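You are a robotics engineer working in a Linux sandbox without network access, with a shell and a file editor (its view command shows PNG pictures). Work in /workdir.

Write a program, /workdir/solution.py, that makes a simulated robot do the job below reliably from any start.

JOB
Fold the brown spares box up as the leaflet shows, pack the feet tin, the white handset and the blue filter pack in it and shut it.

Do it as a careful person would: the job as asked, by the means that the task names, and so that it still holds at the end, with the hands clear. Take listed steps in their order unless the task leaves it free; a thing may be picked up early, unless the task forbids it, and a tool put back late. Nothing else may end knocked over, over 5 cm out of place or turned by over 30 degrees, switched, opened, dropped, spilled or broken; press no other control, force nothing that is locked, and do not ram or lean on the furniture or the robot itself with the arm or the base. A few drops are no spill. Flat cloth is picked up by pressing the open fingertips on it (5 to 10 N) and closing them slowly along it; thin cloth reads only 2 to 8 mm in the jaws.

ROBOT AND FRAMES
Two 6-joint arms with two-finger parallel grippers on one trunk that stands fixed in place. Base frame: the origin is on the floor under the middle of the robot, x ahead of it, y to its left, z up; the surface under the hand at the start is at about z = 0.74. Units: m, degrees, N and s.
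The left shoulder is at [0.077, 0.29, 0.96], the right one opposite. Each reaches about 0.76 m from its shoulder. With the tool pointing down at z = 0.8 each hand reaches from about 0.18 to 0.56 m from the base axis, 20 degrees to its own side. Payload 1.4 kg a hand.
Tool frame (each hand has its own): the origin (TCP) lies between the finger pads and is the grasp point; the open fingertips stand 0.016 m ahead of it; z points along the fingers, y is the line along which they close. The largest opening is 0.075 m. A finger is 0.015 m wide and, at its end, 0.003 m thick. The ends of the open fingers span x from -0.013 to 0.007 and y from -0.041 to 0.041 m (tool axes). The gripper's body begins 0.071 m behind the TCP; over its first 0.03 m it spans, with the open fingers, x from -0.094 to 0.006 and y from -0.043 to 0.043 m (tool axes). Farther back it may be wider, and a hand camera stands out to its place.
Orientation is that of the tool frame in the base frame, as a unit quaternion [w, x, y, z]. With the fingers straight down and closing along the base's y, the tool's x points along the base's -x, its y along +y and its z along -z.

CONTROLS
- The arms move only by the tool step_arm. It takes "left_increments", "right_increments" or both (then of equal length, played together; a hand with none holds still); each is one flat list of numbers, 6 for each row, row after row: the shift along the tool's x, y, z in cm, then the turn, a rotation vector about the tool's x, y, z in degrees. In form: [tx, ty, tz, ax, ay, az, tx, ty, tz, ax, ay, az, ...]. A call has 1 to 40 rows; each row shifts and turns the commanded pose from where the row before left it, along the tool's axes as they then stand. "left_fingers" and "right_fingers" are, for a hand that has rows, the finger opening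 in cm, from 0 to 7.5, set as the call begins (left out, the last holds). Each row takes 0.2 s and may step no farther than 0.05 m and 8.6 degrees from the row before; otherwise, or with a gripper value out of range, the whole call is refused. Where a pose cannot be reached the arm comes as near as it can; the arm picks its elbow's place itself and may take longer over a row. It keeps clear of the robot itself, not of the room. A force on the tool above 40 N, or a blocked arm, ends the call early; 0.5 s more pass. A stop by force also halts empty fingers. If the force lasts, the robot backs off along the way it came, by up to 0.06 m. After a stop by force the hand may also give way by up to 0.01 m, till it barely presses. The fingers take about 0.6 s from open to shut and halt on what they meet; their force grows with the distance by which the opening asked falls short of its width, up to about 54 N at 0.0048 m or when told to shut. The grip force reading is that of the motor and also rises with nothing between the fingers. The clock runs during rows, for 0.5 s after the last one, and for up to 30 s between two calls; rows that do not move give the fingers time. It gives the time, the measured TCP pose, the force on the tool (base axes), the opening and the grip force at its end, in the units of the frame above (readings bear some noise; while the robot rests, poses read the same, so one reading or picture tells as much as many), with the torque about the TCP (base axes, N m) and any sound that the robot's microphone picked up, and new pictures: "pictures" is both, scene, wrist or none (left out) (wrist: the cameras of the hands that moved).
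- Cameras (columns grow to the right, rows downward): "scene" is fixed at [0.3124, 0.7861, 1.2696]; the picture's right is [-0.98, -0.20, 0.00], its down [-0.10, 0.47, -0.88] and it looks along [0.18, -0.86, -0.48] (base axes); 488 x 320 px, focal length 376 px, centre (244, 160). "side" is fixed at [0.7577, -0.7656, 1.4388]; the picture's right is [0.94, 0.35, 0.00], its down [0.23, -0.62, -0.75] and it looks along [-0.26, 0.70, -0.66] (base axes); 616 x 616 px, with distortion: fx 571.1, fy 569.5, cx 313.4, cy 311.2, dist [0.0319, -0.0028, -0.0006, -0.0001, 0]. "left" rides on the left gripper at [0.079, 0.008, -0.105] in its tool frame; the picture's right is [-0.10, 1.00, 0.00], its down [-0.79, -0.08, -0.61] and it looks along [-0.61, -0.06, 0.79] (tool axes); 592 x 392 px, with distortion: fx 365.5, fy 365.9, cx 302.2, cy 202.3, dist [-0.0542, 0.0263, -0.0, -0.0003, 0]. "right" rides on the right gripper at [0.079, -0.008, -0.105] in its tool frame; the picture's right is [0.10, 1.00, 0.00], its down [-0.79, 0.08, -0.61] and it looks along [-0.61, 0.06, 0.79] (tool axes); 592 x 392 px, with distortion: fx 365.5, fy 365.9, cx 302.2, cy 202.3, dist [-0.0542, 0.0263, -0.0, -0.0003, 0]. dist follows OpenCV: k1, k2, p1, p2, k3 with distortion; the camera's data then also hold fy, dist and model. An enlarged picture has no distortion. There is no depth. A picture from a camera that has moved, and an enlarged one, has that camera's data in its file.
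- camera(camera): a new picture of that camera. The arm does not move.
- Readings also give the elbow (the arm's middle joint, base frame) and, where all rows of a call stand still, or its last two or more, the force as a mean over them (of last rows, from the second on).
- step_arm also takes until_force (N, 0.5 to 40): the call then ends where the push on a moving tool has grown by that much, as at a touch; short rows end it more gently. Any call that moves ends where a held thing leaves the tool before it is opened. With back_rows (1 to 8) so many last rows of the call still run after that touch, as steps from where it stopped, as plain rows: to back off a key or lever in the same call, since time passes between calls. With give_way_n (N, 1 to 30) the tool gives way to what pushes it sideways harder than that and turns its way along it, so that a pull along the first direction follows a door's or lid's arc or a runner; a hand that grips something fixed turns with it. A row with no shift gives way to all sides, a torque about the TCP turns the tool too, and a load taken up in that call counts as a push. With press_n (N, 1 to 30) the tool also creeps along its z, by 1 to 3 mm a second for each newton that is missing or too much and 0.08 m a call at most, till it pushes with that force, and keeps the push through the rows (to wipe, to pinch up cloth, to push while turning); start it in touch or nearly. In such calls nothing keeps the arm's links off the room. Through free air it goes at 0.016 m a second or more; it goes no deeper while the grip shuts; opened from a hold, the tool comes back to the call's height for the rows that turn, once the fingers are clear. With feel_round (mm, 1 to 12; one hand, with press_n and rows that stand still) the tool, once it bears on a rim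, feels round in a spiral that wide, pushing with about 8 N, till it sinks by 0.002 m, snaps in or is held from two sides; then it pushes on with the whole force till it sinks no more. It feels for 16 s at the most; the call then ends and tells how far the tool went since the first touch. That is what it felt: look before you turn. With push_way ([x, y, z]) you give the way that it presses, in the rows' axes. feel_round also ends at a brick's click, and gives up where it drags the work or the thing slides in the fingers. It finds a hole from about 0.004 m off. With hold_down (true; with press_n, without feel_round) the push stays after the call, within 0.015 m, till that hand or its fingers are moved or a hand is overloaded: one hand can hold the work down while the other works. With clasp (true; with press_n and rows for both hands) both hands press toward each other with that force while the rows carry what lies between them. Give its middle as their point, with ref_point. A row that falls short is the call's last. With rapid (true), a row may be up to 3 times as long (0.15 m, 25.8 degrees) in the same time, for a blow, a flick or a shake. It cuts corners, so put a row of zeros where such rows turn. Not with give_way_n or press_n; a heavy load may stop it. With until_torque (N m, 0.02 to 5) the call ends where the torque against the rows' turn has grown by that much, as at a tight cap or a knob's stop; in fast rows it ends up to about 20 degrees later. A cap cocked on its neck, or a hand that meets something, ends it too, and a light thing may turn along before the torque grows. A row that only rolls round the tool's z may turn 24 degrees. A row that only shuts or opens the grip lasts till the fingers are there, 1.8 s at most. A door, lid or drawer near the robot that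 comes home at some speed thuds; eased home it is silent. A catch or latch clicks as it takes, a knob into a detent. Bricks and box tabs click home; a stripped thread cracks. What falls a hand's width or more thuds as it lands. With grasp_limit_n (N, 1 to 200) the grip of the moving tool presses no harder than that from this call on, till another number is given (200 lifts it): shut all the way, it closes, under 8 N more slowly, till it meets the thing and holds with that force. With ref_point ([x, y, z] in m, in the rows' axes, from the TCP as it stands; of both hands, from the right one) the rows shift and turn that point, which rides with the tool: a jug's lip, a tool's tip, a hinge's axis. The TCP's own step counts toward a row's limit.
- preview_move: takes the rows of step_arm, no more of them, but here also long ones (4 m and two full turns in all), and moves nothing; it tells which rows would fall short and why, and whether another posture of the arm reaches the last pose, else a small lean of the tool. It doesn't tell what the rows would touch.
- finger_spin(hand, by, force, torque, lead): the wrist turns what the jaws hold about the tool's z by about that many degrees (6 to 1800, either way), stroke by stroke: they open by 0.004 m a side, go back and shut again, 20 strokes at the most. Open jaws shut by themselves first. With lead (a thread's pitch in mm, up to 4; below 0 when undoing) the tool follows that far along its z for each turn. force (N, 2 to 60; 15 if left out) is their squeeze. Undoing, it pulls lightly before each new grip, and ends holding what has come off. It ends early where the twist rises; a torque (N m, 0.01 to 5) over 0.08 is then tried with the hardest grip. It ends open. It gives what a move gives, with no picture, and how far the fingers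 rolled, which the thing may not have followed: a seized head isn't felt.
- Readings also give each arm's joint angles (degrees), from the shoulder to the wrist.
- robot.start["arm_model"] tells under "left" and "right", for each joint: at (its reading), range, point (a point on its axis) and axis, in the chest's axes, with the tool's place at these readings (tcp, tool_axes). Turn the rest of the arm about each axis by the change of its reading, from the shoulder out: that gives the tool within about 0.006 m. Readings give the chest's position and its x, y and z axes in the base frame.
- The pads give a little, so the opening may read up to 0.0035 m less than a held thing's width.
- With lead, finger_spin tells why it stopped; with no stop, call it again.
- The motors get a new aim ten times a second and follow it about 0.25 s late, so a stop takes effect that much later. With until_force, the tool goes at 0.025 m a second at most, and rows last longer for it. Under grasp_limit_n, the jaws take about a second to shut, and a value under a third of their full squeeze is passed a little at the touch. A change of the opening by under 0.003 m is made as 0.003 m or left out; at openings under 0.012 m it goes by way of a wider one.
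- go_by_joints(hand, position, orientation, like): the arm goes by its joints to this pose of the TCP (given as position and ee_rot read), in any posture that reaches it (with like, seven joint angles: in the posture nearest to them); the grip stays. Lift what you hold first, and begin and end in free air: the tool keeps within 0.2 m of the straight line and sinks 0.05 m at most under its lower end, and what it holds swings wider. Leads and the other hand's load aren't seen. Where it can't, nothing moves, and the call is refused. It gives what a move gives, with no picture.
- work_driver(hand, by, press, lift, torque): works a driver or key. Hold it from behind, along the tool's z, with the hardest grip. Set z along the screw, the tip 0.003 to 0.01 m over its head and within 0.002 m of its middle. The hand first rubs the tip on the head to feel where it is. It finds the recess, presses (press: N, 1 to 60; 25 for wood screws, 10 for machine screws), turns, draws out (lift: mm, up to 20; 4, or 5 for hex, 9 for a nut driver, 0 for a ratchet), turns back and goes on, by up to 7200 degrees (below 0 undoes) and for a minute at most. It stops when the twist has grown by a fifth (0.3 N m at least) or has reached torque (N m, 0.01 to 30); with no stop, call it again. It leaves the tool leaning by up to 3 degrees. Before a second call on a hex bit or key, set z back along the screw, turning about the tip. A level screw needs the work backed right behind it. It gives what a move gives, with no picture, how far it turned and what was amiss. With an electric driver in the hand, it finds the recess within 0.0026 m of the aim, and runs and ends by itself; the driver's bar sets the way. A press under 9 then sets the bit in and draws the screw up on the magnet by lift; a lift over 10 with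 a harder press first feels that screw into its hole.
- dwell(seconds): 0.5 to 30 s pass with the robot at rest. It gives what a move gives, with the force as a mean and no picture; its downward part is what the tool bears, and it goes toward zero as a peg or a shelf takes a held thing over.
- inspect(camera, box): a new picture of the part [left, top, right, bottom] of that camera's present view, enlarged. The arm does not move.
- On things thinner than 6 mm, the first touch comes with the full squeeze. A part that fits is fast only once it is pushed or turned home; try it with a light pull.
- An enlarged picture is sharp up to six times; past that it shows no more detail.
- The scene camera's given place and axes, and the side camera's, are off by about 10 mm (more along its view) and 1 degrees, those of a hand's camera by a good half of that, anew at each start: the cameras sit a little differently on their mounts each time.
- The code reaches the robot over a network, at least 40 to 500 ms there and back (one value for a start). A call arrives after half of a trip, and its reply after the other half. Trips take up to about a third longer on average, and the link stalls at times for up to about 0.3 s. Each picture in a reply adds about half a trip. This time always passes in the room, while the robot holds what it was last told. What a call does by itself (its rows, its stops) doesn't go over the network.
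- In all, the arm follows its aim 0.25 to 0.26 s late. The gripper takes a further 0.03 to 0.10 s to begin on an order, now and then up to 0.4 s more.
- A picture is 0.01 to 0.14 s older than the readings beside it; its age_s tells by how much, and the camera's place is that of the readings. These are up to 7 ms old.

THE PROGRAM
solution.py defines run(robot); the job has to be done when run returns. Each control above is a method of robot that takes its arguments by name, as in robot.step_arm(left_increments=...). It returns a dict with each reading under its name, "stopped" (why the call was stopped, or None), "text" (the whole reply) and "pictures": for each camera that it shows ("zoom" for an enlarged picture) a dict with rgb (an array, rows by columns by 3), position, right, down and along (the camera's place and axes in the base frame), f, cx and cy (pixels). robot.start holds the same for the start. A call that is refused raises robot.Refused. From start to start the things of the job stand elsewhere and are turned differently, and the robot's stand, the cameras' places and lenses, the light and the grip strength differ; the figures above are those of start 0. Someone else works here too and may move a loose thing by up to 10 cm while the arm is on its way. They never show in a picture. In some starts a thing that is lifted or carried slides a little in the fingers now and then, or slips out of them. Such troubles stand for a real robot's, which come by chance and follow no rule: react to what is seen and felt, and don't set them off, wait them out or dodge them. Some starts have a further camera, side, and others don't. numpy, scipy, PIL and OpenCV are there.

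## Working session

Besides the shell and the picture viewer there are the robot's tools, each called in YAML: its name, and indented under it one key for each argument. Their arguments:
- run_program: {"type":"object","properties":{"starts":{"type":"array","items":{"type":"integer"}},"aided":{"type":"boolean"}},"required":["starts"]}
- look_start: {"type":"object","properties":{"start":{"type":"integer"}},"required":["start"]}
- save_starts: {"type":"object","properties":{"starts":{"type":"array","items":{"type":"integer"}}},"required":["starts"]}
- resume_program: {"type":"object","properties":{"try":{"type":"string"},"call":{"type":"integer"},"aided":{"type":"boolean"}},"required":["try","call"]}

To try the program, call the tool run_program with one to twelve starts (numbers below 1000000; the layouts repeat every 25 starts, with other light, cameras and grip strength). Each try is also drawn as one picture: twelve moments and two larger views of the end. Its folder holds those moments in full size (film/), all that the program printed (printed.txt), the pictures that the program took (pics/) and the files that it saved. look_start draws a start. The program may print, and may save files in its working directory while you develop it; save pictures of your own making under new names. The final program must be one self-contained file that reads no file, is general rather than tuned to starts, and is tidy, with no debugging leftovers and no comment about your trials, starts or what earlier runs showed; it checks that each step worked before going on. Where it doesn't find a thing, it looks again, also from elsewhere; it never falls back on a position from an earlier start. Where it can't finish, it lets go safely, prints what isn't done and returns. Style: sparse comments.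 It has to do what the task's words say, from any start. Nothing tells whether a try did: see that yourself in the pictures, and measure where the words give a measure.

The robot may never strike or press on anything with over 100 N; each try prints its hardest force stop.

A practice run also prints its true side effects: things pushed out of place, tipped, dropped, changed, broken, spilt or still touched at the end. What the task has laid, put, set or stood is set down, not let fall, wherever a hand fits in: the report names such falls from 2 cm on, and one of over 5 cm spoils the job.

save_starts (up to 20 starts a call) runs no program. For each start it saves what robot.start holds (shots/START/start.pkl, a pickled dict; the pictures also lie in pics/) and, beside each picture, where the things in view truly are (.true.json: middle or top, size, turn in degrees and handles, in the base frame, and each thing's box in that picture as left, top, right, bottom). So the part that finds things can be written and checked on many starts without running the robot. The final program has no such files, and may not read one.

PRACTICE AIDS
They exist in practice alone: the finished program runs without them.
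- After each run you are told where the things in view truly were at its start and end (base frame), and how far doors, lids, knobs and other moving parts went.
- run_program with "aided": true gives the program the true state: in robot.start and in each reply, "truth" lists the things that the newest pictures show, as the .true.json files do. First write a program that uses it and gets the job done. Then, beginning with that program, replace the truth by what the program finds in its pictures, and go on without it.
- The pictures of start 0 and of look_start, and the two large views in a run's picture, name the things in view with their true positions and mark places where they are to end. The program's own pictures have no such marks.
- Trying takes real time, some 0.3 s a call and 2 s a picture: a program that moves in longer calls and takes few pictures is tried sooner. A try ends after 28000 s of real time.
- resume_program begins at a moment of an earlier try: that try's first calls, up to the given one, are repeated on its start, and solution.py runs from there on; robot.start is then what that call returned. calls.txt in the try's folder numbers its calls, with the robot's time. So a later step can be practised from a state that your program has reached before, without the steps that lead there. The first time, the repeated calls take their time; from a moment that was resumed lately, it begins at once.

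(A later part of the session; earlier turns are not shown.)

```bash
cd /workdir && ls && ls src old exp tools && wc -l src/*.py && cmp solution.py old/solution_062.py && echo same
```

```text
__pycache__
exp
old
pics
runs
shots
solution.py
src
start0
tools
view
exp:
b1.py
b2.py
b3.py
b4.py
b5.py
base0.py
dev.py
e1.py
e2.py
e3.py
e4.py
h1.py
kin.py
pnp0.pkl
r1.py
r2.py

old:
10_kin.py
20_motion.py
30_plan.py
b2.py
b3.py
b4.py
dev.py
e3.py
e4.py
solution_062.py
src_057
src_059
src_060
src_061
src_062
src_063b
src_ctx5

src:
10_kin.py
20_motion.py
30_plan.py
40_box.py
50_sight.py
55_table.py
60_work.py
65_move.py
70_fold.py
75_order.py
80_job.py
90_run.py

tools:
ang.py
brief.py
build.sh
calls.py
cam.py
colfit.py
colfit2.py
design.py
dry.py
ed.py
feas.py
fric.py
hem.py
last.sh
layouts.py
lib.py
map.py
mont.py
multi.py
old005.py
pinches.py
pnp0.py
pnp1.py
pnp2.py
resume.py
show.py
sim.py
sweep.py
tfollow.py
tidy.sh
tsurvey.py
tthings.py
   205 src/10_kin.py
   174 src/20_motion.py
   124 src/30_plan.py
   114 src/40_box.py
   271 src/50_sight.py
   201 src/55_table.py
   222 src/60_work.py
   189 src/65_move.py
   368 src/70_fold.py
   149 src/75_order.py
   111 src/80_job.py
    17 src/90_run.py
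  2145 total
same
```

```bash
cd /workdir && cat src/65_move.py src/75_order.py
```

```text
# ---------------------------------------------------------------- moving things about

SLIDING = dict(x=(-20, 25, 50, 2), heading=(-80, 0, 80, 4), lean=(0, 0, 45, 15))


class Mover(Worker):
    """Slides the box and fetches, carries and sets down the things."""

    def stroke(self, tracks, press):
        """Presses fingertips on something and draws it along; a track gives the poses from 0 to 1."""
        def pose(track, t, height, force=0.0, share=0.0):
            push = force * (share * unit(track(t + 0.1)[0] - track(t)[0]) - UP)
            return *raised(track(t), height), np.r_[push, 0, 0, 0]

        def go(*points, **options):
            self.arms.move({h: [pose(track, *p) for p in points] for h, track in tracks.items()}, **options)

        self.arms.travel({h: pose(track, 0, 0.09) for h, track in tracks.items()}, fingers=0, grasp_limit_n=HARD)
        go((0, 0.012), rest=0)
        go((0, 0), (0, 0, press), step=0.004)
        go(*[(t, 0, press, 0.6) for t in (0.1, 0.4, 0.7, 1.0)], step=0.008)
        go((1, 0), (1, 0.012), (1, 0.1))

    def track_to(self, place, c):
        """The poses of a fingertip that goes along with the box from where that lies to a place."""
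        start, change = self.box.place, place - self.box.place
        change[2] = wrap(change[2], 2 * np.pi)

        def pose(t):
            heading = c.heading + t * np.degrees(change[2])
            return box_frame(*(start + change * t), self.box.mirror).at(c.x, c.y, CARD), tool_axes(heading, c.lean, heading)
        return pose

    def slide(self, place):
        """Slides the box to a place with both hands, aiming a little beyond it as the fingers slip."""
        box = self.box
        place = place + np.clip(0.5 * wrap(place - box.place, 2 * np.pi), *np.outer((-1, 1), (0.004, 0.008, 0.05)))

        def stages(c):
            track = self.track_to(place, c)
            yield {c.hand: ([raised(track(0), 0.08), raised(track(1), 0.08), track(1)], 0)}
            if c.y < HALF and max(box.angles["side", k] for k in (NEAR, FAR)) > 30:
                yield room_in_box(box.frame, track(0), 0) + 15

        plans = [self.plan(stages, hand={self.front_hand: 0}, y=(-50, -30, 10, 2), **SLIDING),
                 self.plan(stages, hand={self.back_hand: 0}, y=(180, 230, 265, 2), **SLIDING)]
        tracks = {c.hand: self.track_to(place, c) for c in plans}
        box.place = place - 0.25 * wrap(place - box.place, 2 * np.pi)
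        self.stroke(tracks, 8)

    def tug(self, snag, spot):
        """Pinches cloth at a spot and pulls it off the blank, which the other hand holds in line with the snag."""
        arms, frame = self.arms, self.box.frame
        outward, abreast = np.clip(bearing(spot - frame.at(0, frame.local(spot)[1])), -50, 50), frame.local(snag)[1]

        def pinch(c, distance=0.0, height=0.0, pull=0.0):
            return (spot + distance * c.away + height * UP, tool_axes(c.cloth_heading, c.cloth_lean, c.cloth_heading),
                    np.r_[pull * c.away, 0, 0, 0])

        def stages(c):
            c.hold = frame.at(c.x, c.y, CARD - 1), tool_axes(c.heading, c.lean, c.heading), np.r_[-25 * UP, 0, 0, 0]
            c.away = unit((snag - c.hold[0]) * (1, 1, 0))
            braced = *c.hold[:2], c.hold[2] - np.r_[10 * c.away, 0, 0, 0]
            yield {c.hand: ([pinch(c, 0, 0.09), pinch(c), pinch(c, 0.04, 0.008, 15)], 45),
                   other(c.hand): ([raised(c.hold, 0.1), braced], c.spread)}
            tips = frame.local(c.hold[0] + np.outer((-0.03, 0.03), c.hold[1][:, 1]))
            yield 2 * np.abs(tips[:, 1] + HALF - 4.5).min() - 10  # The fingertips would catch in the slots.

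        c = self.plan(stages, 0, hand=dict.fromkeys(HANDS, 0), spread={60: 0}, x=(-50, 20, 60, 2),
                      y=(max(abreast - 190, -140), np.clip(abreast, -140, 250), min(abreast + 190, 250), 15),
                      heading=(-110, 0, 110, 2), lean=(0, 0, 40, 10),
                      cloth_heading=(outward - 70, outward, outward + 70, 6), cloth_lean=(0, 0, 58, 6))
        hand = c.hand
        self.rest(hand)
        self.begin_held(c, pinch(c, 0, 0.09), 45)
        self.go(hand, pinch(c, 0, 0.015), step=0.02, rest=0)
        self.go(hand, pinch(c), step=0.005)
        arms.bear(hand, -6 * UP)
        self.go(hand, arms.standing(hand), fingers=0, rest=5)
        if arms.opening(hand) < 1:
            raise Hindered("the jaws missed the cloth")
        arms.bear(other(hand), c.hold[2][:3] - 10 * c.away)
        for distance, pull in ((0.02, 2), (0.035, 6), (0.04, 11), (0.04, 16), (0.04, 21), (0.04, 26)):
            self.go(hand, pinch(c, distance, 0.008, pull), step=0.006, rest=2)
            if (arms.pose(hand)[0] - spot) @ c.away > 0.05:
                break
        self.go(hand, pinch(c, 0.04, 0.008), step=0.012)
        self.squeeze(hand, 45)
        self.go(hand, pinch(c, 0.035, 0.04), pinch(c, 0.02, 0.11), step=0.02, rest=0)

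    def draw_in(self, thing, spot):
        """Hooks the fingertips over the far edge of a thing and draws it toward a spot."""
        hand, frame, shift = nearer_hand(thing.place), thing.frame(), np.r_[spot[:2] - thing.place[:2], 0]
        away = -unit(shift) @ frame.axes[:, :2]
        edge = np.min(thing.size[:2] / 2 / (1 if thing.round else np.abs(away) + 1e-6))
        start = frame.at(*(edge + 13) * away, thing.size[2] - 4)
        outward = bearing(start - arm_base(hand))

        def track(c):
            return lambda t: (start + t * shift, tool_axes(c.heading, c.lean * (1 - t * c.rise), outward))

        c = self.plan(lambda c: [{hand: ([raised(track(c)(t), z) for t in (0, 0.5, 1) for z in (0, 0.09)], 0)}],
                      heading=(outward - 112, outward, outward + 112, 6), lean=(0, 0, 64, 25), rise=(0, 0.5, 0.7, 4))
        self.rest(other(hand))
        self.stroke({hand: track(c)}, 3)
        thing.place[:2] += 0.7 * shift[:2]

    def carry(self, thing, place, into_box=False):
        """Picks a thing up and sets it down at a place."""
        arms, width = self.arms, thing.size[1]
        around = np.concatenate([self.box.rim(), self.table.heaps]
                                + [t.outline() for t in self.things if t is not thing and t.place is not None])

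        def grasp(c, at, floor=0.0):
            return thing.frame(at).pose(c.along, 0, 4 + floor + 0.5 * abs(c.tilt), c.heading, c.lean, c.tilt)

        def ends(c):
            here = thing.place * (1, 1, not thing.round) + (0, 0, c.spin)
            return grasp(c, here), grasp(c, place + (0, 0, c.turn), CARD * into_box)

        def hover(pose):
            return pose[0] + 0.02 * UP + pose[1] @ (0.022, 0, -0.08), pose[1]

        def stages(c):
            pick, put = ends(c)
            yield {c.hand: ([hover(pick), raised(pick, 0.1), pick, raised(put, 0.07), put], 75)}
            yield 1000 * cdist(finger_points(pick, 75), around).min() + 5
            yield 15 + 3 * (40 - abs(c.lean)) if c.lean * cosd(c.heading) < 0 else 50
            if into_box:
                yield 2 * room_in_box(self.box.frame, put, width + 8) + 20

        turns = (dict(spin=(-180, 0, 180, 0), turn=(-180, 0, 180, 0), along=(0, 0, 0, 0), heading={0: 0}) if thing.round
                 else dict(spin={0: 0}, turn={0: 0, 180: 0}, along=(-5, 0, 5, 3), heading={0: 0, 180: 0}))
        c = self.plan(stages, 5, hand={nearer_hand(thing.place): 0}, lean=(-40, 0, 40, 8), tilt=(-6, 0, 6, 5), **turns)
        hand = c.hand
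        self.rest(other(hand))
        planned = thing.place.copy()
        if not thing.find(self.views_from({hand: hover(ends(c)[0])}), self.table, 0.02, 0.5):
            raise Hindered(f"the {thing.name} is not under the hand")
        if np.hypot(*(thing.place - planned)[:2]) > 0.013:
            raise Hindered(f"the {thing.name} has been moved")
        thing.place[2] = planned[2] + wrap(thing.place[2] - planned[2], 180)
        pick, put = ends(c)

        load = (thing.outline() - thing.size[2] / 1000 * UP - pick[0]) @ pick[1]
        over_cloth = self.table.at(self.table.off_cloth, np.linspace(pick[0], put[0])).min() < 0.04
        height = 0.115 if over_cloth else 0.072

        def check_grip():
            if abs(arms.opening(hand) - width + 1.5) > 5:
                raise Hindered(f"the {thing.name} is not in the jaws")

        def lower(pose):
            """Tells if the thing has come all the way down."""
            check_grip()
            self.go(hand, raised(pose, 0.06), raised(pose, 0.01), step=0.012, rest=0)
            self.go(hand, pose, (*pose[:2], vec(0, 0, -2, 0, 0, 0)), step=0.004)
            return arms.pose(hand)[0][2] < pose[0][2] + 0.012

        def take(start, end):
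            self.go(hand, raised(start, 0.025), raised(start, height), step=0.015)
            check_grip()
            arms.travel({hand: raised(end, height)}, load, preview=True)

        aimed = thing.place.copy()
        self.go(hand, raised(pick, 0.035), step=0.02, rest=2, pictures="wrist")
        if not thing.find(self.newest_views([hand]), self.table, 0.005, 0.45) and thing.doubts < 3:
            thing.doubts += 1
            raise Hindered(f"the {thing.name} is no longer between the fingers")
        thing.place = aimed
        self.go(hand, pick, step=0.006)
        if arms.pose(hand)[0][2] > pick[0][2] + 0.008:
            raise Hindered(f"the fingers do not pass the {thing.name}")
        self.go(hand, pick, fingers=0, grasp_limit_n=thing.grip, rest=5)
        check_grip()
        try:
            take(pick, put)
        except Hindered:
            put = pick
        if not lower(put) and put is not pick:
            take(put, pick)
            put = pick
            lower(put)
        if put is not pick:
            thing.place = place.copy()
        arms.bear(hand, NO_PUSH, fingers=width + 10, rest=3)
        self.go(hand, raised(put, 0.03), raised(put, 0.1), step=0.012, rest=0)


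# ---------------------------------------------------------------- keeping the work in order

# What a hand passes over when it comes in low for the front wall's edge, in the box's axes.
FRONT_APPROACH = [(x, y, 0) for x in (-15, 15, 45) for y in (-228, -248)]


class Arranger(Folder):
    """Keeps the box where both hands reach it, with nothing in their way, and repeats steps."""

    def attempt(self, what, step, *values):
        try:
            step(*values)
        except Hindered as why:
            print(f"{what}: {why}")
        self.clear()

    def loose_things(self):
        return [thing for thing in self.things if thing.place is not None and not (thing.packed or self.holds(thing))]

    def holds(self, thing):
        return self.box.angles["front"] > 80 and np.abs(self.box.frame.local(thing.outline())[:, :2]).max() < HALF + 2

    def needed(self, places, creases):
        """For each place of the box, the points that it and the fingers at these creases take up."""
        shape = Shape(self.box.angles)
        local = shape.rim()[0][::4]
        if creases:
            points, outward, _ = shape.rim(carried_by(creases))
            local = np.r_[local, (points + 25 * outward)[points[:, 2] < 30][::4]]
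        if "front" in creases and self.box.angles["front"] < 10:
            local = np.r_[local, FRONT_APPROACH]
        x, y = local[:, :2].T / 1000 * [[self.box.mirror], [1]]
        cos, sin = np.cos(places[:, 2:]), np.sin(places[:, 2:])
        return places[:, None, :2] + np.stack([x * sin + y * cos, y * sin - x * cos], -1)

    def drawbacks(self, places, creases, spare=0.0):
        """How badly each place of the box suits the work at these creases; without any, the packing."""
        box, table = self.box, self.table
        x, y, askew = places[:, 0], box.mirror * places[:, 1], wrap(np.degrees(places[:, 2]) + 90 * box.mirror)
        points = self.needed(places, creases)
        cost = ((x - 0.4) / 0.025) ** 2 + ((y - (0.1 if creases else 0.07)) / 0.03) ** 2 + (askew / 3.5) ** 2
        shortfalls = [table.edge + 0.075 - x, 0.004 - table.at(table.off_cloth, points).min(1)]
        if creases and creases[0] in (("side", NEAR), ("wing", NEAR)) and box.angles[creases[0]] < 50:
            brink = self.crease_frame(creases[0]).at((WALL if "side" in creases[0] else WING) * cosd(box.angles[creases[0]]),
                                                     0 if "side" in creases[0] else 226)
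            u, v, _ = box.frame.local(brink) / 1000
            inside = x + box.mirror * u * np.sin(places[:, 2]) + v * np.cos(places[:, 2]) - table.edge
            shortfalls += [max(0.38, table.edge + 0.096) - x, np.minimum(inside + 0.014, 0.026 - inside)]
        cost += ((np.maximum(np.array(shortfalls) + spare, 0) / 0.003) ** 2).sum(0)
        for thing in self.loose_things():
            cost += 3 * (table.at(table.off(thing.outline()), points).min(1) < 0.008 + spare)
        return cost

    def free_blank(self):
        """Parts the blank from any cloth in short strokes; cloth that comes along is pulled off."""
        box, table, slid = self.box, self.table, False
        for tries in range(10):
            shape = Shape(box.angles)
            off_blank = table.off(*[box.frame.world(shape.rim([name])[0]) for name in PANELS])
            near, lying_on = (table.points[table.cloth & (off_blank < gap)] for gap in (0.012, 0.004))
            if len(near) < 5:
                return
            places = box.place + np.mgrid[-0.04:0.041:0.01, -0.02:0.021:0.01, -0.1:0.11:0.05].reshape(3, -1).T
            beside = table.points[(table.off_cloth < -0.005) & (off_blank > 0.014)]
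            caught = slid or len(lying_on) >= 5 and (tries > 0 or box.place[0] < 0.4)
            slid = not (caught and len(beside))
            if slid:
                self.attempt("sliding the box", self.slide, places[np.argmin(self.drawbacks(places, (), 0.03))])
            else:
                depths = table.at(off_blank, near)
                snag = near[depths < depths.min() + 0.012].mean(0)
                spot = beside[np.argmin(np.linalg.norm(beside - snag, axis=1))] + 0.003 * UP
                self.attempt("pulling cloth off the box", self.tug, snag, spot)
            table.update(self.look() + self.views_of(nearer_hand(near.mean(0)), near.mean(0), 0.35), off_blank < 0.03)
        if len(lying_on) >= 5:
            raise Failed("getting the cloth off the box")

    def settle(self, creases=()):
        """Slides the box to a better place if need be, and takes the things out of its way."""
        box, table = self.box, self.table
        places = np.mgrid[0.33:0.47:0.004, 0.02:0.22:0.008, -96:-83:2].reshape(3, -1).T
        places *= (1, box.mirror, np.radians(box.mirror))
        for _ in range(10):
            best = places[np.argmin(self.drawbacks(places, creases, 0.003))]
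            way = np.array([(*box.place[:2], wrap(box.place[2], 2 * np.pi)), best])
            staying = np.subtract(*self.drawbacks(way, creases)) < 4
            way = way[[0, 0]] if staying else way
            taken = [*self.needed(np.linspace(*way, 12), ()), self.needed(way, creases)[1]]
            off_way = table.off(*taken)
            in_way = [thing for thing in self.loose_things() if table.at(off_way, thing.outline()).min() < 0.005]
            if in_way:
                thing = in_way[0]
                self.locate(thing)
                if table.at(off_way, thing.outline()).min() < 0.005:
                    self.attempt("making room", self.park, thing, taken + [self.needed(way, ["front", "back"])[1]])
                    self.look()
            elif staying:
                return
            else:
                self.attempt("sliding the box", self.slide, best)
                table.update(self.look(), off_way < 0.02)

    def room_round(self, thing, places, taken):
        """How far a thing would lie from everything else at each of these places."""
        table = self.table
        others = [t.outline() for t in self.things if t is not thing and t.place is not None]
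        room = np.minimum.reduce([table.inland, table.off_cloth, table.off(*taken, *others)])
        return np.array([table.at(room, thing.outline(place)).min() for place in places])

    def places_near(self, thing, turns):
        """Places round a thing, those first that are near it and within easy reach."""
        moves = np.mgrid[-0.3:0.2:0.012, -0.24:0.25:0.012].reshape(2, -1).T
        reach = np.linalg.norm(thing.place[:2] + moves - arm_base(nearer_hand(thing.place))[:2], axis=1)
        order = np.argsort(np.linalg.norm(moves, axis=1) + 4 * np.maximum(np.abs(reach - 0.36) - 0.11, 0))
        return np.array([(*(thing.place[:2] + move), turn) for move in moves[order] for turn in turns])

    def fetch(self, thing, place, into_box=False):
        """Carries a thing to a place; if it lies too far off to be picked up, draws it nearer."""
        try:
            self.carry(thing, place, into_box)
        except Cramped:
            places, rim = self.places_near(thing, thing.place[2:]), [self.box.rim()]
            now = self.room_round(thing, [thing.place], rim)[0]
            for t in (1.0, 0.8, 0.6, 0.4, 0.2):
                room = self.room_round(thing, thing.place + t * (places - thing.place), rim)
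                places = places[room > min(now - 0.004 + 0.03 * t, 0.02 * t)]
            if not len(places) or self.holds(thing):
                raise
            self.draw_in(thing, places[0])

    def park(self, thing, taken):
        places = self.places_near(thing, (thing.place[2], 0))
        places = places[self.room_round(thing, places, taken) > 0.02]
        if not len(places):
            raise Hindered(f"there is no free place for the {thing.name}")
        self.fetch(thing, places[0])

    def repeat(self, what, step, done, creases, tries=4, will_do=None, hoped=None):
        """Does a step and looks, until it is done."""
        for self.retries in range(tries):
            if done():
                return
            self.settle(creases)
            self.attempt(what, step)
            self.look(creases, hoped)
        if not (will_do or done)():
            raise Failed(what)
```

```bash
cd /workdir && cat src/20_motion.py src/30_plan.py src/60_work.py
```

```text
# ---------------------------------------------------------------- motion

STIFFNESS = vec(75, 75, 75, 20, 11, 11)
DROOP = np.radians([0, 0.12, 0.25, 0, 0, 0])
NO_PUSH = np.zeros(6)


def joint_load(hand, q, push):
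    """The joint torques that give a force and a torque at the fingertips."""
    points, axes, p, _ = chain(hand, q)
    return np.cross(axes, p - points) @ push[:3] + axes @ push[3:]


class Arms:
    """Moves both tools along true paths, leading each joint by its friction."""

    def __init__(self, robot):
        self.robot = robot
        self.reading = robot.start
        self.cal = {h: np.zeros(len(ARM_SIGMA)) for h in HANDS}
        self.command = {h: self.read_pose(h) for h in HANDS}
        self.way = {h: np.zeros(6) for h in HANDS}
        self.goal = {h: None for h in HANDS}
        self.aimed = {h: self.joints(h) for h in HANDS}
        self.leading = {h: np.zeros(6) for h in HANDS}
        self.adrift = set(HANDS)
        self.heard = ""

    def read_pose(self, hand):
        return chain(hand, self.joints(hand))[2:]

    def joints(self, hand):
        """The joint readings, refined by the finer position reading."""
        a = self.reading[hand + "_joint angles"]
        side = HANDS[hand]
        q = np.radians([-side * a[0], a[1], a[3], a[4], side * (a[5] - 90), -side * a[6]])
        points, axes, p, R = chain(hand, q)
        J = np.cross(axes, p - points)
        return q + J @ np.linalg.solve(J.T @ J, self.reading[hand + "_position"] + R @ TIP - p)

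    def pose(self, hand):
        q = self.joints(hand)
        if self.goal[hand]:
            q = q - SAG * joint_load(hand, q, self.goal[hand][2])
        return true_pose(hand, q, self.cal[hand], self.way[hand])

    def standing(self, hand):
        return self.goal[hand] or (*self.pose(hand), NO_PUSH)

    def opening(self, hand):
        return 1000 * self.reading[hand + "_gripper_width"]

    def grip(self, hand):
        return self.reading[hand + "_finger_force"]

    def send(self, commands, holding=False, preview=False, **options):
        """Plays equally long lists of commanded poses, split to fit the limits of a row.

        Unless the jaws are meant to be holding something, it goes on when a panel leaves them.
        """
        rows = {h: [] for h in commands}
        ends = []
        last = {h: self.command[h] for h in commands}
        for i in range(len(next(iter(commands.values())))):
            parts = int(max(max(np.linalg.norm(c[i][0] - last[h][0]) / 0.045,
                                np.linalg.norm(log_rot(last[h][1].T @ c[i][1])) / 0.145)
                            for h, c in commands.items())) + 1
            first = dict(last)
            for k in range(1, parts + 1):
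                for h, c in commands.items():
                    (p0, R0), (p, R) = last[h], between(first[h], c[i], k / parts)
                    shift = R0.T @ (p - R @ TIP - p0 + R0 @ TIP)
                    rows[h].append(np.r_[100 * shift, np.degrees(log_rot(R0.T @ R))])
                    last[h] = (p, R)
                ends.append(dict(last))
        for i in range(0, len(ends), 40):
            before = {h: self.joints(h) for h in HANDS}
            call = {h + "_increments": np.ravel(r[i:i + 40]).tolist() for h, r in rows.items()}
            if preview and "fall short" in self.robot.preview_move(**call)["text"]:
                self.goal.update(dict.fromkeys(commands))
                raise Hindered("the way is out of reach")
            self.reading = self.robot.step_arm(**call, **options)
            self.heard += self.reading.get("heard") or ""
            self.command.update(ends[min(i + 40, len(ends)) - 1])
            for h in HANDS:
                self.way[h] = np.clip(self.way[h] + (self.joints(h) - before[h]) / PLAY, -1, 1)
                trail = solve_joints(h, *self.command[h]) - self.joints(h)
                sliding = np.abs(trail) > 0.6 * friction_band(h, self.joints(h))
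                moved = np.abs(self.joints(h) - before[h]) > 0.003
                self.way[h] = np.where(sliding & moved, np.sign(trail), self.way[h])
            stop = self.reading["stopped"]
            why = stop or "".join(f"{key}: {text}" for key, text in self.reading.items() if "out of reach" in key)
            if why:
                halted, aims = list(HANDS if stop else commands), dict(self.command)
                self.command.update({h: self.read_pose(h) for h in halted})
                self.adrift.update(halted)
                if holding or "left the tool" not in why:
                    self.goal.update(dict.fromkeys(halted))
                    raise Hindered(why)
                row = re.search(r"row (\d+)", why)
                remaining = ends[i + (int(row[1]) if row else 40):] + 2 * ends[-1:]
                self.send({h: [end.get(h, aims[h]) for end in remaining] for h in HANDS}, True, **options)
                return

    def lead(self, hand, pose, push):
        """The command that makes the soft joints reach a pose and push with a force."""
        q = motor_joints(hand, pose, self.cal[hand])
        nearest = true_pose(hand, np.clip(q, JOINT_LOW, JOINT_HIGH), self.cal[hand])
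        if np.linalg.norm(nearest[0] - pose[0]) > 0.022:
            raise Hindered(f"a pose is out of the {hand} hand's reach")
        moving = np.abs(q - self.aimed[hand]) > 0.001
        self.leading[hand] = np.where(moving, np.sign(q - self.aimed[hand]), self.leading[hand])
        self.aimed[hand] = np.where(moving, q, self.aimed[hand])
        aim = (q + self.leading[hand] * (0.85 * friction_band(hand, q) + PLAY) - DROOP
               + joint_load(hand, q, push) * (1 / STIFFNESS + SAG))
        return chain(hand, np.clip(aim, JOINT_LOW + 0.03, JOINT_HIGH - 0.03))[2:]

    def anchor(self, hand):
        """The command drifts as rows add up and is lost at a stop; this sets it afresh."""
        p, R = self.command[hand]
        try:
            self.reading = self.robot.go_by_joints(
                hand=hand, position=(p - R @ TIP).tolist(),
                orientation=np.roll(Rotation.from_matrix(R).as_quat(), 1).tolist(),
                like=list(self.reading[hand + "_joint angles"]))
        except self.robot.Refused:
            return
        self.adrift.discard(hand)

    def travel(self, goals, load=((0, 0, 0),), **options):
        """Goes through free air by the joints, keeping the load's points (in the tool's axes) from dipping."""
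        def lowest(pose):
            return pose[0][2] + (load @ pose[1][2]).min()

        paths = {}
        for h, goal in goals.items():
            if h in self.adrift:
                self.anchor(h)
            ends = self.standing(h), goal
            q0, q1 = (motor_joints(h, pose[:2], self.cal[h]) for pose in ends)
            floor = min(*map(lowest, ends), TABLE + 0.1)
            poses = [true_pose(h, q0 + t * (q1 - q0), self.cal[h]) for t in (0.2, 0.4, 0.6, 0.8)]
            paths[h] = [raised(pose, max(floor - lowest(pose), 0)) for pose in poses] + [goal]
        self.move(paths, step=0.04, turn=8, **options)

    def bear(self, hand, push, pose=None, **options):
        """Pushes from where the hand stands, or from a pose close by."""
        pose = (pose or self.pose(hand))[:2]
        self.goal[hand] = (*pose, self.standing(hand)[2])
        self.aimed[hand] = motor_joints(hand, pose, self.cal[hand])
        self.leading[hand] = np.zeros(6)
        self.move({hand: [(*pose, np.r_[push, 0, 0, 0][:6])]}, **options)

    def move(self, paths, step=0.03, turn=6.0, rest=1, fingers=None, **options):
        """Moves each hand through its waypoints (point, axes[, push]); the hands share the legs."""
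        commands = {h: [] for h in paths}
        last = {h: self.standing(h) for h in paths}
        for i in range(max(len(w) for w in paths.values())):
            to = {h: (*w[min(i, len(w) - 1)], NO_PUSH)[:3] for h, w in paths.items()}
            n = int(max(max(np.linalg.norm(to[h][0] - last[h][0]) / step,
                            np.degrees(np.linalg.norm(log_rot(last[h][1].T @ to[h][1]))) / turn,
                            (np.linalg.norm(to[h][2][:3]) - np.linalg.norm(last[h][2][:3])) / 2.5)
                        for h in paths)) + 1
            for h in paths:
                for t in np.arange(1, n + 1) / n:
                    push = last[h][2] + t * (to[h][2] - last[h][2])
                    commands[h].append(self.lead(h, between(last[h], to[h], t), push))
            last = to
        self.goal.update(last)
        options.update({h + "_fingers": float(np.clip(fingers, 0, 75)) / 10
                        for h in paths if fingers is not None})
        self.send({h: c + c[-1:] * rest for h, c in commands.items()}, **options)


# ---------------------------------------------------------------- choosing postures

HAND_BALLS = np.array([[-10, 35, -12, 6], [-10, -35, -12, 6], [40, 38, -76, 6], [40, -38, -76, 6],
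                       [-92, 20, -77, 12], [-92, -20, -77, 12], [-48, 0, -135, 36],
                       [87, 0, -135, 18], [-45, 0, -182, 36]]) / 1000
BALL_RADII = np.r_[HAND_BALLS[:, 3], 0.035, 0.052, 0.04]


def arm_room(hand, poses, opening, cal):
    """For many poses at once: the joints' margin in degrees, and balls that cover the arm."""
    p, R = np.array([w[0] for w in poses]) - cal[6:9], np.array([w[1] for w in poses])
    wrist = p - R @ (TIP + (0.044, 0, 0.1663))
    reach = wrist - arm_base(hand)
    span = np.hypot(reach[:, 0], reach[:, 1])
    out = reach * (1, 1, 0) / span[:, None]
    side = np.cross(UP, out)
    swing = np.arcsin(np.clip((R[:, :, 2] * side).sum(1), -1, 1))
    pitch = np.arctan2(-R[:, 2, 2], (R[:, :, 2] * out).sum(1))
    along = np.cos(pitch)[:, None] * out - np.sin(pitch)[:, None] * UP
    back = np.cross(along, side)
    roll = np.arctan2((R[:, :, 1] * back).sum(1), -(R[:, :, 0] * back).sum(1))
    r = span - LINKS[0, 0] - LINKS[3, 0] * np.cos(pitch)
    z = reach[:, 2] + LINKS[3, 0] * np.sin(pitch)
    upper, fore = LINKS[1, 2], np.linalg.norm(LINKS[2])
    c = (r * r + z * z - upper ** 2 - fore ** 2) / (2 * upper * fore)
    bend = np.arccos(np.clip(c, -1, 1)) - 3 * np.maximum(c - 1, 0)
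    shoulder = np.arctan2(r, z) - np.arctan2(fore * np.sin(bend), upper + fore * np.cos(bend))
    elbow = bend + np.arctan2(LINKS[2, 2], LINKS[2, 0])
    q = np.c_[0 * r, shoulder, elbow, pitch - shoulder - elbow + np.pi / 2, swing, roll] - cal[:6]
    room = np.minimum(q - JOINT_LOW, JOINT_HIGH - q)
    room[:, 2] = (room[:, 2] - 0.1) / 2
    local = HAND_BALLS[:, :3] + np.sign(HAND_BALLS[:, 1:2]) * vec(0, opening / 2000, 0)
    knuckle = wrist - 0.068 * along
    forearm = np.sin(shoulder + bend)[:, None] * out + np.cos(shoulder + bend)[:, None] * UP
    balls = np.concatenate([p[:, None] + local @ R.transpose(0, 2, 1),
                            np.stack([wrist + 0.068 * back, knuckle, knuckle - 0.12 * forearm], 1)], 1)
    return np.degrees(room.min(1)), balls


def finger_points(pose, opening):
    """Points along the fingers' outer edges."""
    up = np.arange(0.0, 71.0, 5.0)
    thickness, flare = np.interp(up, (0, 27, 66), (2, 6.5, 23)), np.interp(up, (0, 50, 70), (6, 56, 95))
    lines = [np.c_[x, side * (y + opening / 2), -up] for side in (1, -1)
             for x, y in ((6 + 0 * up, thickness), (-flare, np.minimum(thickness, 5)))]
    return pose[0] + np.concatenate(lines) @ pose[1].T / 1000


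def room_in_box(frame, pose, opening):
    """How far the fingers stay from the walls, in mm."""
    points = frame.local(finger_points(pose, opening))
    return np.min((81, 77) - np.abs(points[points[:, 2] < WALL + 7, :2]), initial=50)


def room_from(points, pose):
    """How far the hand's body and camera stay from the points, in mm."""
    balls = pose[0] + HAND_BALLS[2:, :3] @ pose[1].T
    return 1000 * (cdist(points, balls) - HAND_BALLS[2:, 3]).min()


def led_poses(hand, poses):
    """The commands lie beyond the poses that push hard, and need room as well."""
    led = []
    for p, R, *push in poses:
        if push and np.abs(push[0]).max() > 8:
            q = solve_joints(hand, p, R)
            led.append(chain(hand, q + joint_load(hand, q, push[0]) / STIFFNESS)[2:])
    return led


def tightness(arms, obstacles, stage):
    """The least room, in mm, that the hands' (poses, opening) leave; a degree counts as 2.5 mm."""
    if not isinstance(stage, dict):
        return stage
    room, covers = [], []
    for hand, (poses, opening) in stage.items():
        margin, balls = arm_room(hand, poses + led_poses(hand, poses), opening, arms.cal[hand])
        slack = 8 * (np.arange(len(margin)) >= len(poses))
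        plinth = np.maximum(np.maximum(balls - (0.162, 0.47, 0.88), (-1, -0.47, 0.76) - balls), 0)
        plinth = 1000 * (np.linalg.norm(plinth, axis=2) - BALL_RADII).min(1) - 8
        shoulder = 1000 * (np.linalg.norm((balls - arm_base(hand))[:, :-2, :2], axis=2) - BALL_RADII[:-2]).min(1) - 55
        room += [(np.minimum.reduce([2.5 * margin, plinth, shoulder]) + slack).min(),
                 1000 * (balls[:len(poses), 2:, 2] - BALL_RADII[2:] - TABLE).min()]
        covers.append(balls.reshape(-1, 3))
        if len(obstacles):
            body = balls[:len(poses), 2:].reshape(-1, 3) + arms.cal[hand][6:9]
            room.append(1000 * (cdist(body, obstacles).min(1) - np.resize(BALL_RADII[2:], len(body))).min())
    if len(covers) == 2:
        a, b = [np.resize(BALL_RADII, len(c)) for c in covers]
        room.append(1000 * (cdist(*covers) - a[:, None] - b).min() - 10)
    return min(room)


def choose(arms, obstacles, stages, ranges, rng, enough=25.0):
    """Picks the values that leave the arms most room in all the stages that they give.

    A range is (low, liked, high, cost of straying) or a dict of options and their costs.
    """
    bounds = [(0, 0, len(r) - 1e-6, 0) if isinstance(r, dict) else r for r in ranges.values()]
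    low, liked, high, weight = np.array(bounds, float).T

    def judged(x):
        cost = weight @ ((x - liked) / np.maximum(high - liked, liked - low).clip(1e-6)) ** 2
        choice = SimpleNamespace(**dict(zip(ranges, x)))
        for (name, options), value in zip(ranges.items(), x):
            if isinstance(options, dict):
                option = list(options)[int(value)]
                setattr(choice, name, option)
                cost += options[option]
        choice.room = min(tightness(arms, obstacles, stage) for stage in stages(choice))
        return cost - min(choice.room, enough), x, choice

    tried = [judged(liked)]
    if tried[0][2].room >= enough:
        return tried[0][2]
    tried += [judged(x) for x in rng.uniform(low, high, (25 * len(low), len(low)))]
    for spread, kept in ((0.25, 12), (0.2, 8), (0.15, 4), (0.1, 2), (0.06, 1), (0.03, 1)):
        tried = sorted(tried, key=lambda t: t[0])[:kept]
        for i in np.arange(12 * len(low)) % kept:
            change = spread * (high - low) * rng.normal(size=len(low)) * (rng.random(len(low)) < 0.5)
            tried[i] = min(tried[i], judged(np.clip(tried[i][1] + change, low, high)), key=lambda t: t[0])
    return tried[0][2]


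# ---------------------------------------------------------------- working at the table

# Places of the left hand (x, y, z, heading, lean, toward) that show the table and the arm's errors.
SURVEY = ((0.30, 0.20, 0.95, 70, 0, 0), (0.34, 0.18, 0.85, 40, 30, 90), (0.33, 0.35, 0.87, 30, 35, -100),
          (0.27, 0.15, 0.85, 25, 30, -85), (0.36, 0.21, 0.85, 5, 30, 70), (0.38, 0.28, 0.95, 0, 10, 0),
          (0.30, 0.25, 0.95, -50, 0, 0), (0.27, 0.16, 0.85, -60, 35, -125), (0.31, 0.31, 0.86, -80, 30, -55),
          (0.29, 0.20, 0.92, -100, 30, 5), (0.42, 0.23, 0.87, -125, 35, 15), (0.36, 0.13, 0.85, -125, 30, -70),
          (0.30, 0.30, 0.95, -100, 0, 0))
# Spots that the left camera searches for a thing; those of the right one lie opposite.
SEARCH = ((0.66, 0.22), (0.66, 0.42), (0.38, 0.42), (0.42, 0.1))
EYE, SIGHT = vec(0.078, 0, -0.121), unit((-0.45, 0, 0.9))
HARD = 200


def other(hand):
    return "left" if hand == "right" else "right"


def nearer_hand(point):
    return "left" if point[1] > 0 else "right"


class Worker:
    """Looks, plans and moves."""

    def __init__(self, robot):
        self.arms, self.box, self.table = Arms(robot), Box(), None
        self.things = self.tin, _, _ = Tin(), Handset(), Pack()
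        self.rng = np.random.default_rng(0)
        self.balances, self.retries = {}, 0

    @property
    def front_hand(self):
        return "left" if self.box.mirror > 0 else "right"

    @property
    def back_hand(self):
        return other(self.front_hand)

    def newest_views(self, hands):
        views = [View(self.arms, hand, self.arms.reading["pictures"][hand]) for hand in hands]
        for view in views:
            if self.table:
                view.balance(*self.balances[view.hand])
                view.mind_floor(self.table.edge)
        return views

    def views_from(self, poses):
        try:
            self.arms.travel(poses, fingers=75, rest=2, pictures="wrist")
        except Hindered as why:
            print(f"looking: {why}")
            self.clear()
            return []
        return self.newest_views(poses)

    def survey(self):
        """Finds the blank and calibrates both arms on its outline."""
        for _ in range(3):
            views = []
            for x, y, z, heading, lean, toward in SURVEY:
                views += self.views_from({hand: (vec(x, k * y, z), tool_axes(k * heading, lean, k * toward))
                                          for hand, k in HANDS.items()})
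            for hand in HANDS:
                self.balances[hand] = camera_balance([view for view in views if view.hand == hand])
            for view in views:
                view.balance(*self.balances[view.hand])
            if self.box.discover(views, self.arms):
                break
        else:
            raise Failed("finding the flat box")
        self.table = Table(views)
        for thing in self.things:
            thing.find(views, self.table)
        return views

    def aim(self, hand, focus, heading, distance):
        """A pose that shows the focus in the upper part of the hand's picture, clear of the fingers."""
        def pose(c):
            R = tool_axes(c.heading, c.lean, bearing(focus - arm_base(hand)))
            return focus - R @ (c.distance * SIGHT + EYE), R

        return pose(choose(self.arms, self.table.heaps,
                           lambda c: [{hand: ([pose(c)], 75)}, 1000 * (pose(c)[0][2] - TABLE) - 85],
                           dict(heading=(heading - 60, heading, heading + 60, 20), lean=(-30, 0, 45, 10),
                                distance=(distance - 0.05, distance, distance + 0.15, 10)), self.rng))

    def look(self, creases=(), hoped=None):
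        """Finds the box again from both sides, measures these creases and notes what lies about."""
        box, before = self.box, (self.box.place, dict(self.box.angles))
        lid_up = "back" in creases or box.angles["back"] > 10
        behind = 255 if lid_up else 200 if set(creases) & set(carried_by(["lid"])) else 120
        frame = box_frame(*np.clip(box.place[:2], (0.36, -0.2), (0.48, 0.2)), -box.mirror * np.pi / 2, box.mirror)
        packed = {thing: box.frame.local(thing.frame().origin) for thing in self.things if thing.packed}
        views = []
        for turn, shift, enough in ((0, 0.024, 0.75), (20, 0.16, 0.4), (-20, 0.16, 0.3)):
            for pair in (((-55, -95), (behind, 80 if lid_up else 50)), ((-150, -60), (265, 65))):
                views += self.views_from({hand: self.aim(hand, frame.at(0, y), box.mirror * (heading + turn), 0.35)
                                          for hand, (y, heading) in zip((self.front_hand, self.back_hand), pair)})
            views = views[-4:] if turn < 0 else views
            box.place = before[0]
            box.angles.update(before[1])
            box.follow(views, creases, hoped, shift)
            if box.agreement(views) > enough:
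                break
        else:
            raise Failed("finding the box again")
        for hand in HANDS:
            self.arms.anchor(hand)
        for thing, at in packed.items():
            thing.place[:2] = box.frame.world(at)[:2]
        for thing in self.things:
            if thing.place is not None:
                thing.find(views, self.table, 0.04 if thing.packed else 0.11, 0.76)
        return views

    def rest(self, hand):
        """Takes a hand out of the other's way."""
        if self.arms.pose(hand)[0][1] * HANDS[hand] < 0.3:
            self.arms.travel({hand: (vec(0.33, 0.35 * HANDS[hand], 0.93), tool_axes(-40 * HANDS[hand]))}, rest=0)

    def views_of(self, hand, spot, distance, turn=0.0):
        focus = vec(*spot[:2], TABLE)
        self.rest(other(hand))
        return self.views_from({hand: self.aim(hand, focus, bearing(focus - arm_base(hand)) + turn, distance)})

    def locate(self, thing):
        """Looks for a thing where it last lay, then all over the table."""
        for turn in (0, -40, 40):
            if thing.place is not None:
                if thing.find(self.views_of(nearer_hand(thing.place), thing.place, 0.29, turn), self.table, 0.11):
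                    return
            views = [view for hand, k in HANDS.items() for x, y in SEARCH
                     for view in self.views_of(hand, (x, k * y), 0.35, k * turn)]
            if thing.find(views, self.table):
                return
        raise Failed(f"finding the {thing.name}")

    def plan(self, stages, least=-10, **ranges):
        choice = choose(self.arms, self.table.heaps, stages, ranges, self.rng)
        if choice.room < least:
            raise Cramped("the hands have no room there")
        return choice

    def plan_held(self, work, avoid=None, press=18, height=CARD, **ranges):
        """Plans the (poses, opening) of one hand while the other presses on the card."""
        frame = self.box.frame

        def stages(c):
            c.hold = frame.pose(c.hold_x, c.hold_y, height - 1, c.hold_heading, c.hold_lean_x, c.hold_lean_y,
                                push=(0, 0, -press))
            yield {c.hand: work(c), other(c.hand): ([c.hold], c.spread)}
            if abs(c.hold_y) < HALF:
                yield room_in_box(frame, c.hold, 0) + 14
            if avoid is not None:
                yield room_from(avoid, c.hold)

        holds = dict(hold_x=(-25, 0, 45, 2), hold_heading=(60, 180, 300, 1), hold_lean_x=(-30, 0, 10, 3),
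                     hold_lean_y=(-35, 0, 35, 3), spread={0: 0})
        return self.plan(stages, **{**holds, **ranges})

    def go(self, hand, *poses, **options):
        self.arms.move({hand: list(poses)}, **options)

    def home_in(self, hand, pose, bias, **options):
        """Reaches a pose against a level spring by aiming beyond it; gives the bias that this took."""
        for tries in (2, 1, 0):
            self.go(hand, (pose[0] + bias, *pose[1:]), step=0.008, rest=2, **options)
            miss = pose[0] - self.arms.pose(hand)[0]
            if not tries or np.linalg.norm(miss[:2]) < 0.003:
                return bias
            bias = np.clip(bias + (0.9, 0.9, 0) * np.clip(miss, -0.007, 0.007), -0.016, 0.016)

    def squeeze(self, hand, opening, force=HARD):
        self.go(hand, self.arms.standing(hand), fingers=opening, grasp_limit_n=force, rest=2)

    def hold_down(self, c):
        holder = other(c.hand)
        meeting = {holder: ([raised(c.hold, 0.1), c.hold[:2]], c.spread), c.hand: ([self.arms.standing(c.hand)], 75)}
        if tightness(self.arms, [], meeting) < 5:
            self.rest(c.hand)
        self.arms.travel({holder: raised(c.hold, 0.1)}, fingers=c.spread, grasp_limit_n=HARD, rest=0)
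        self.go(holder, raised(c.hold, 0.012), step=0.02, rest=0)
        self.go(holder, c.hold[:2], step=0.005)
        self.arms.bear(holder, c.hold[2])

    def begin_held(self, c, start, opening):
        """Presses the card down with one hand and brings the other to its start."""
        self.hold_down(c)
        self.arms.travel({c.hand: start}, fingers=opening, grasp_limit_n=HARD, rest=0)

    def withdraw(self, hand):
        """Lets go and lifts the hand clear of the work."""
        arms = self.arms
        for backing in (0.3, 0.0, 0.6, 0.3):
            p, R = arms.pose(hand)
            height = max(TABLE + 0.1 - p[2], 0.0)
            if height < 0.01 and arms.goal[hand]:
                return
            try:
                arms.bear(hand, NO_PUSH)
                if arms.opening(hand) > 1.5:
                    self.go(hand, arms.standing(hand), fingers=arms.opening(hand) + 30, rest=2)
                back = p - backing * height * R[:, 2]
                self.go(hand, (back, R), (vec(*back[:2], p[2] + height), R), rest=0)
                return
            except Hindered:
                continue

    def clear(self):
        """Frees both hands, the one that holds the work down last."""
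        arms = self.arms
        for hand in sorted(HANDS, key=lambda h: -arms.standing(h)[2][2]):
            self.withdraw(hand)
            p, R = arms.pose(hand)
            if np.linalg.norm(p - arms.pose(other(hand))[0]) < 0.25:
                try:
                    self.go(hand, (p + (0, 0.07 * HANDS[hand], 0.01), R), rest=0)
                except Hindered:
                    continue
```

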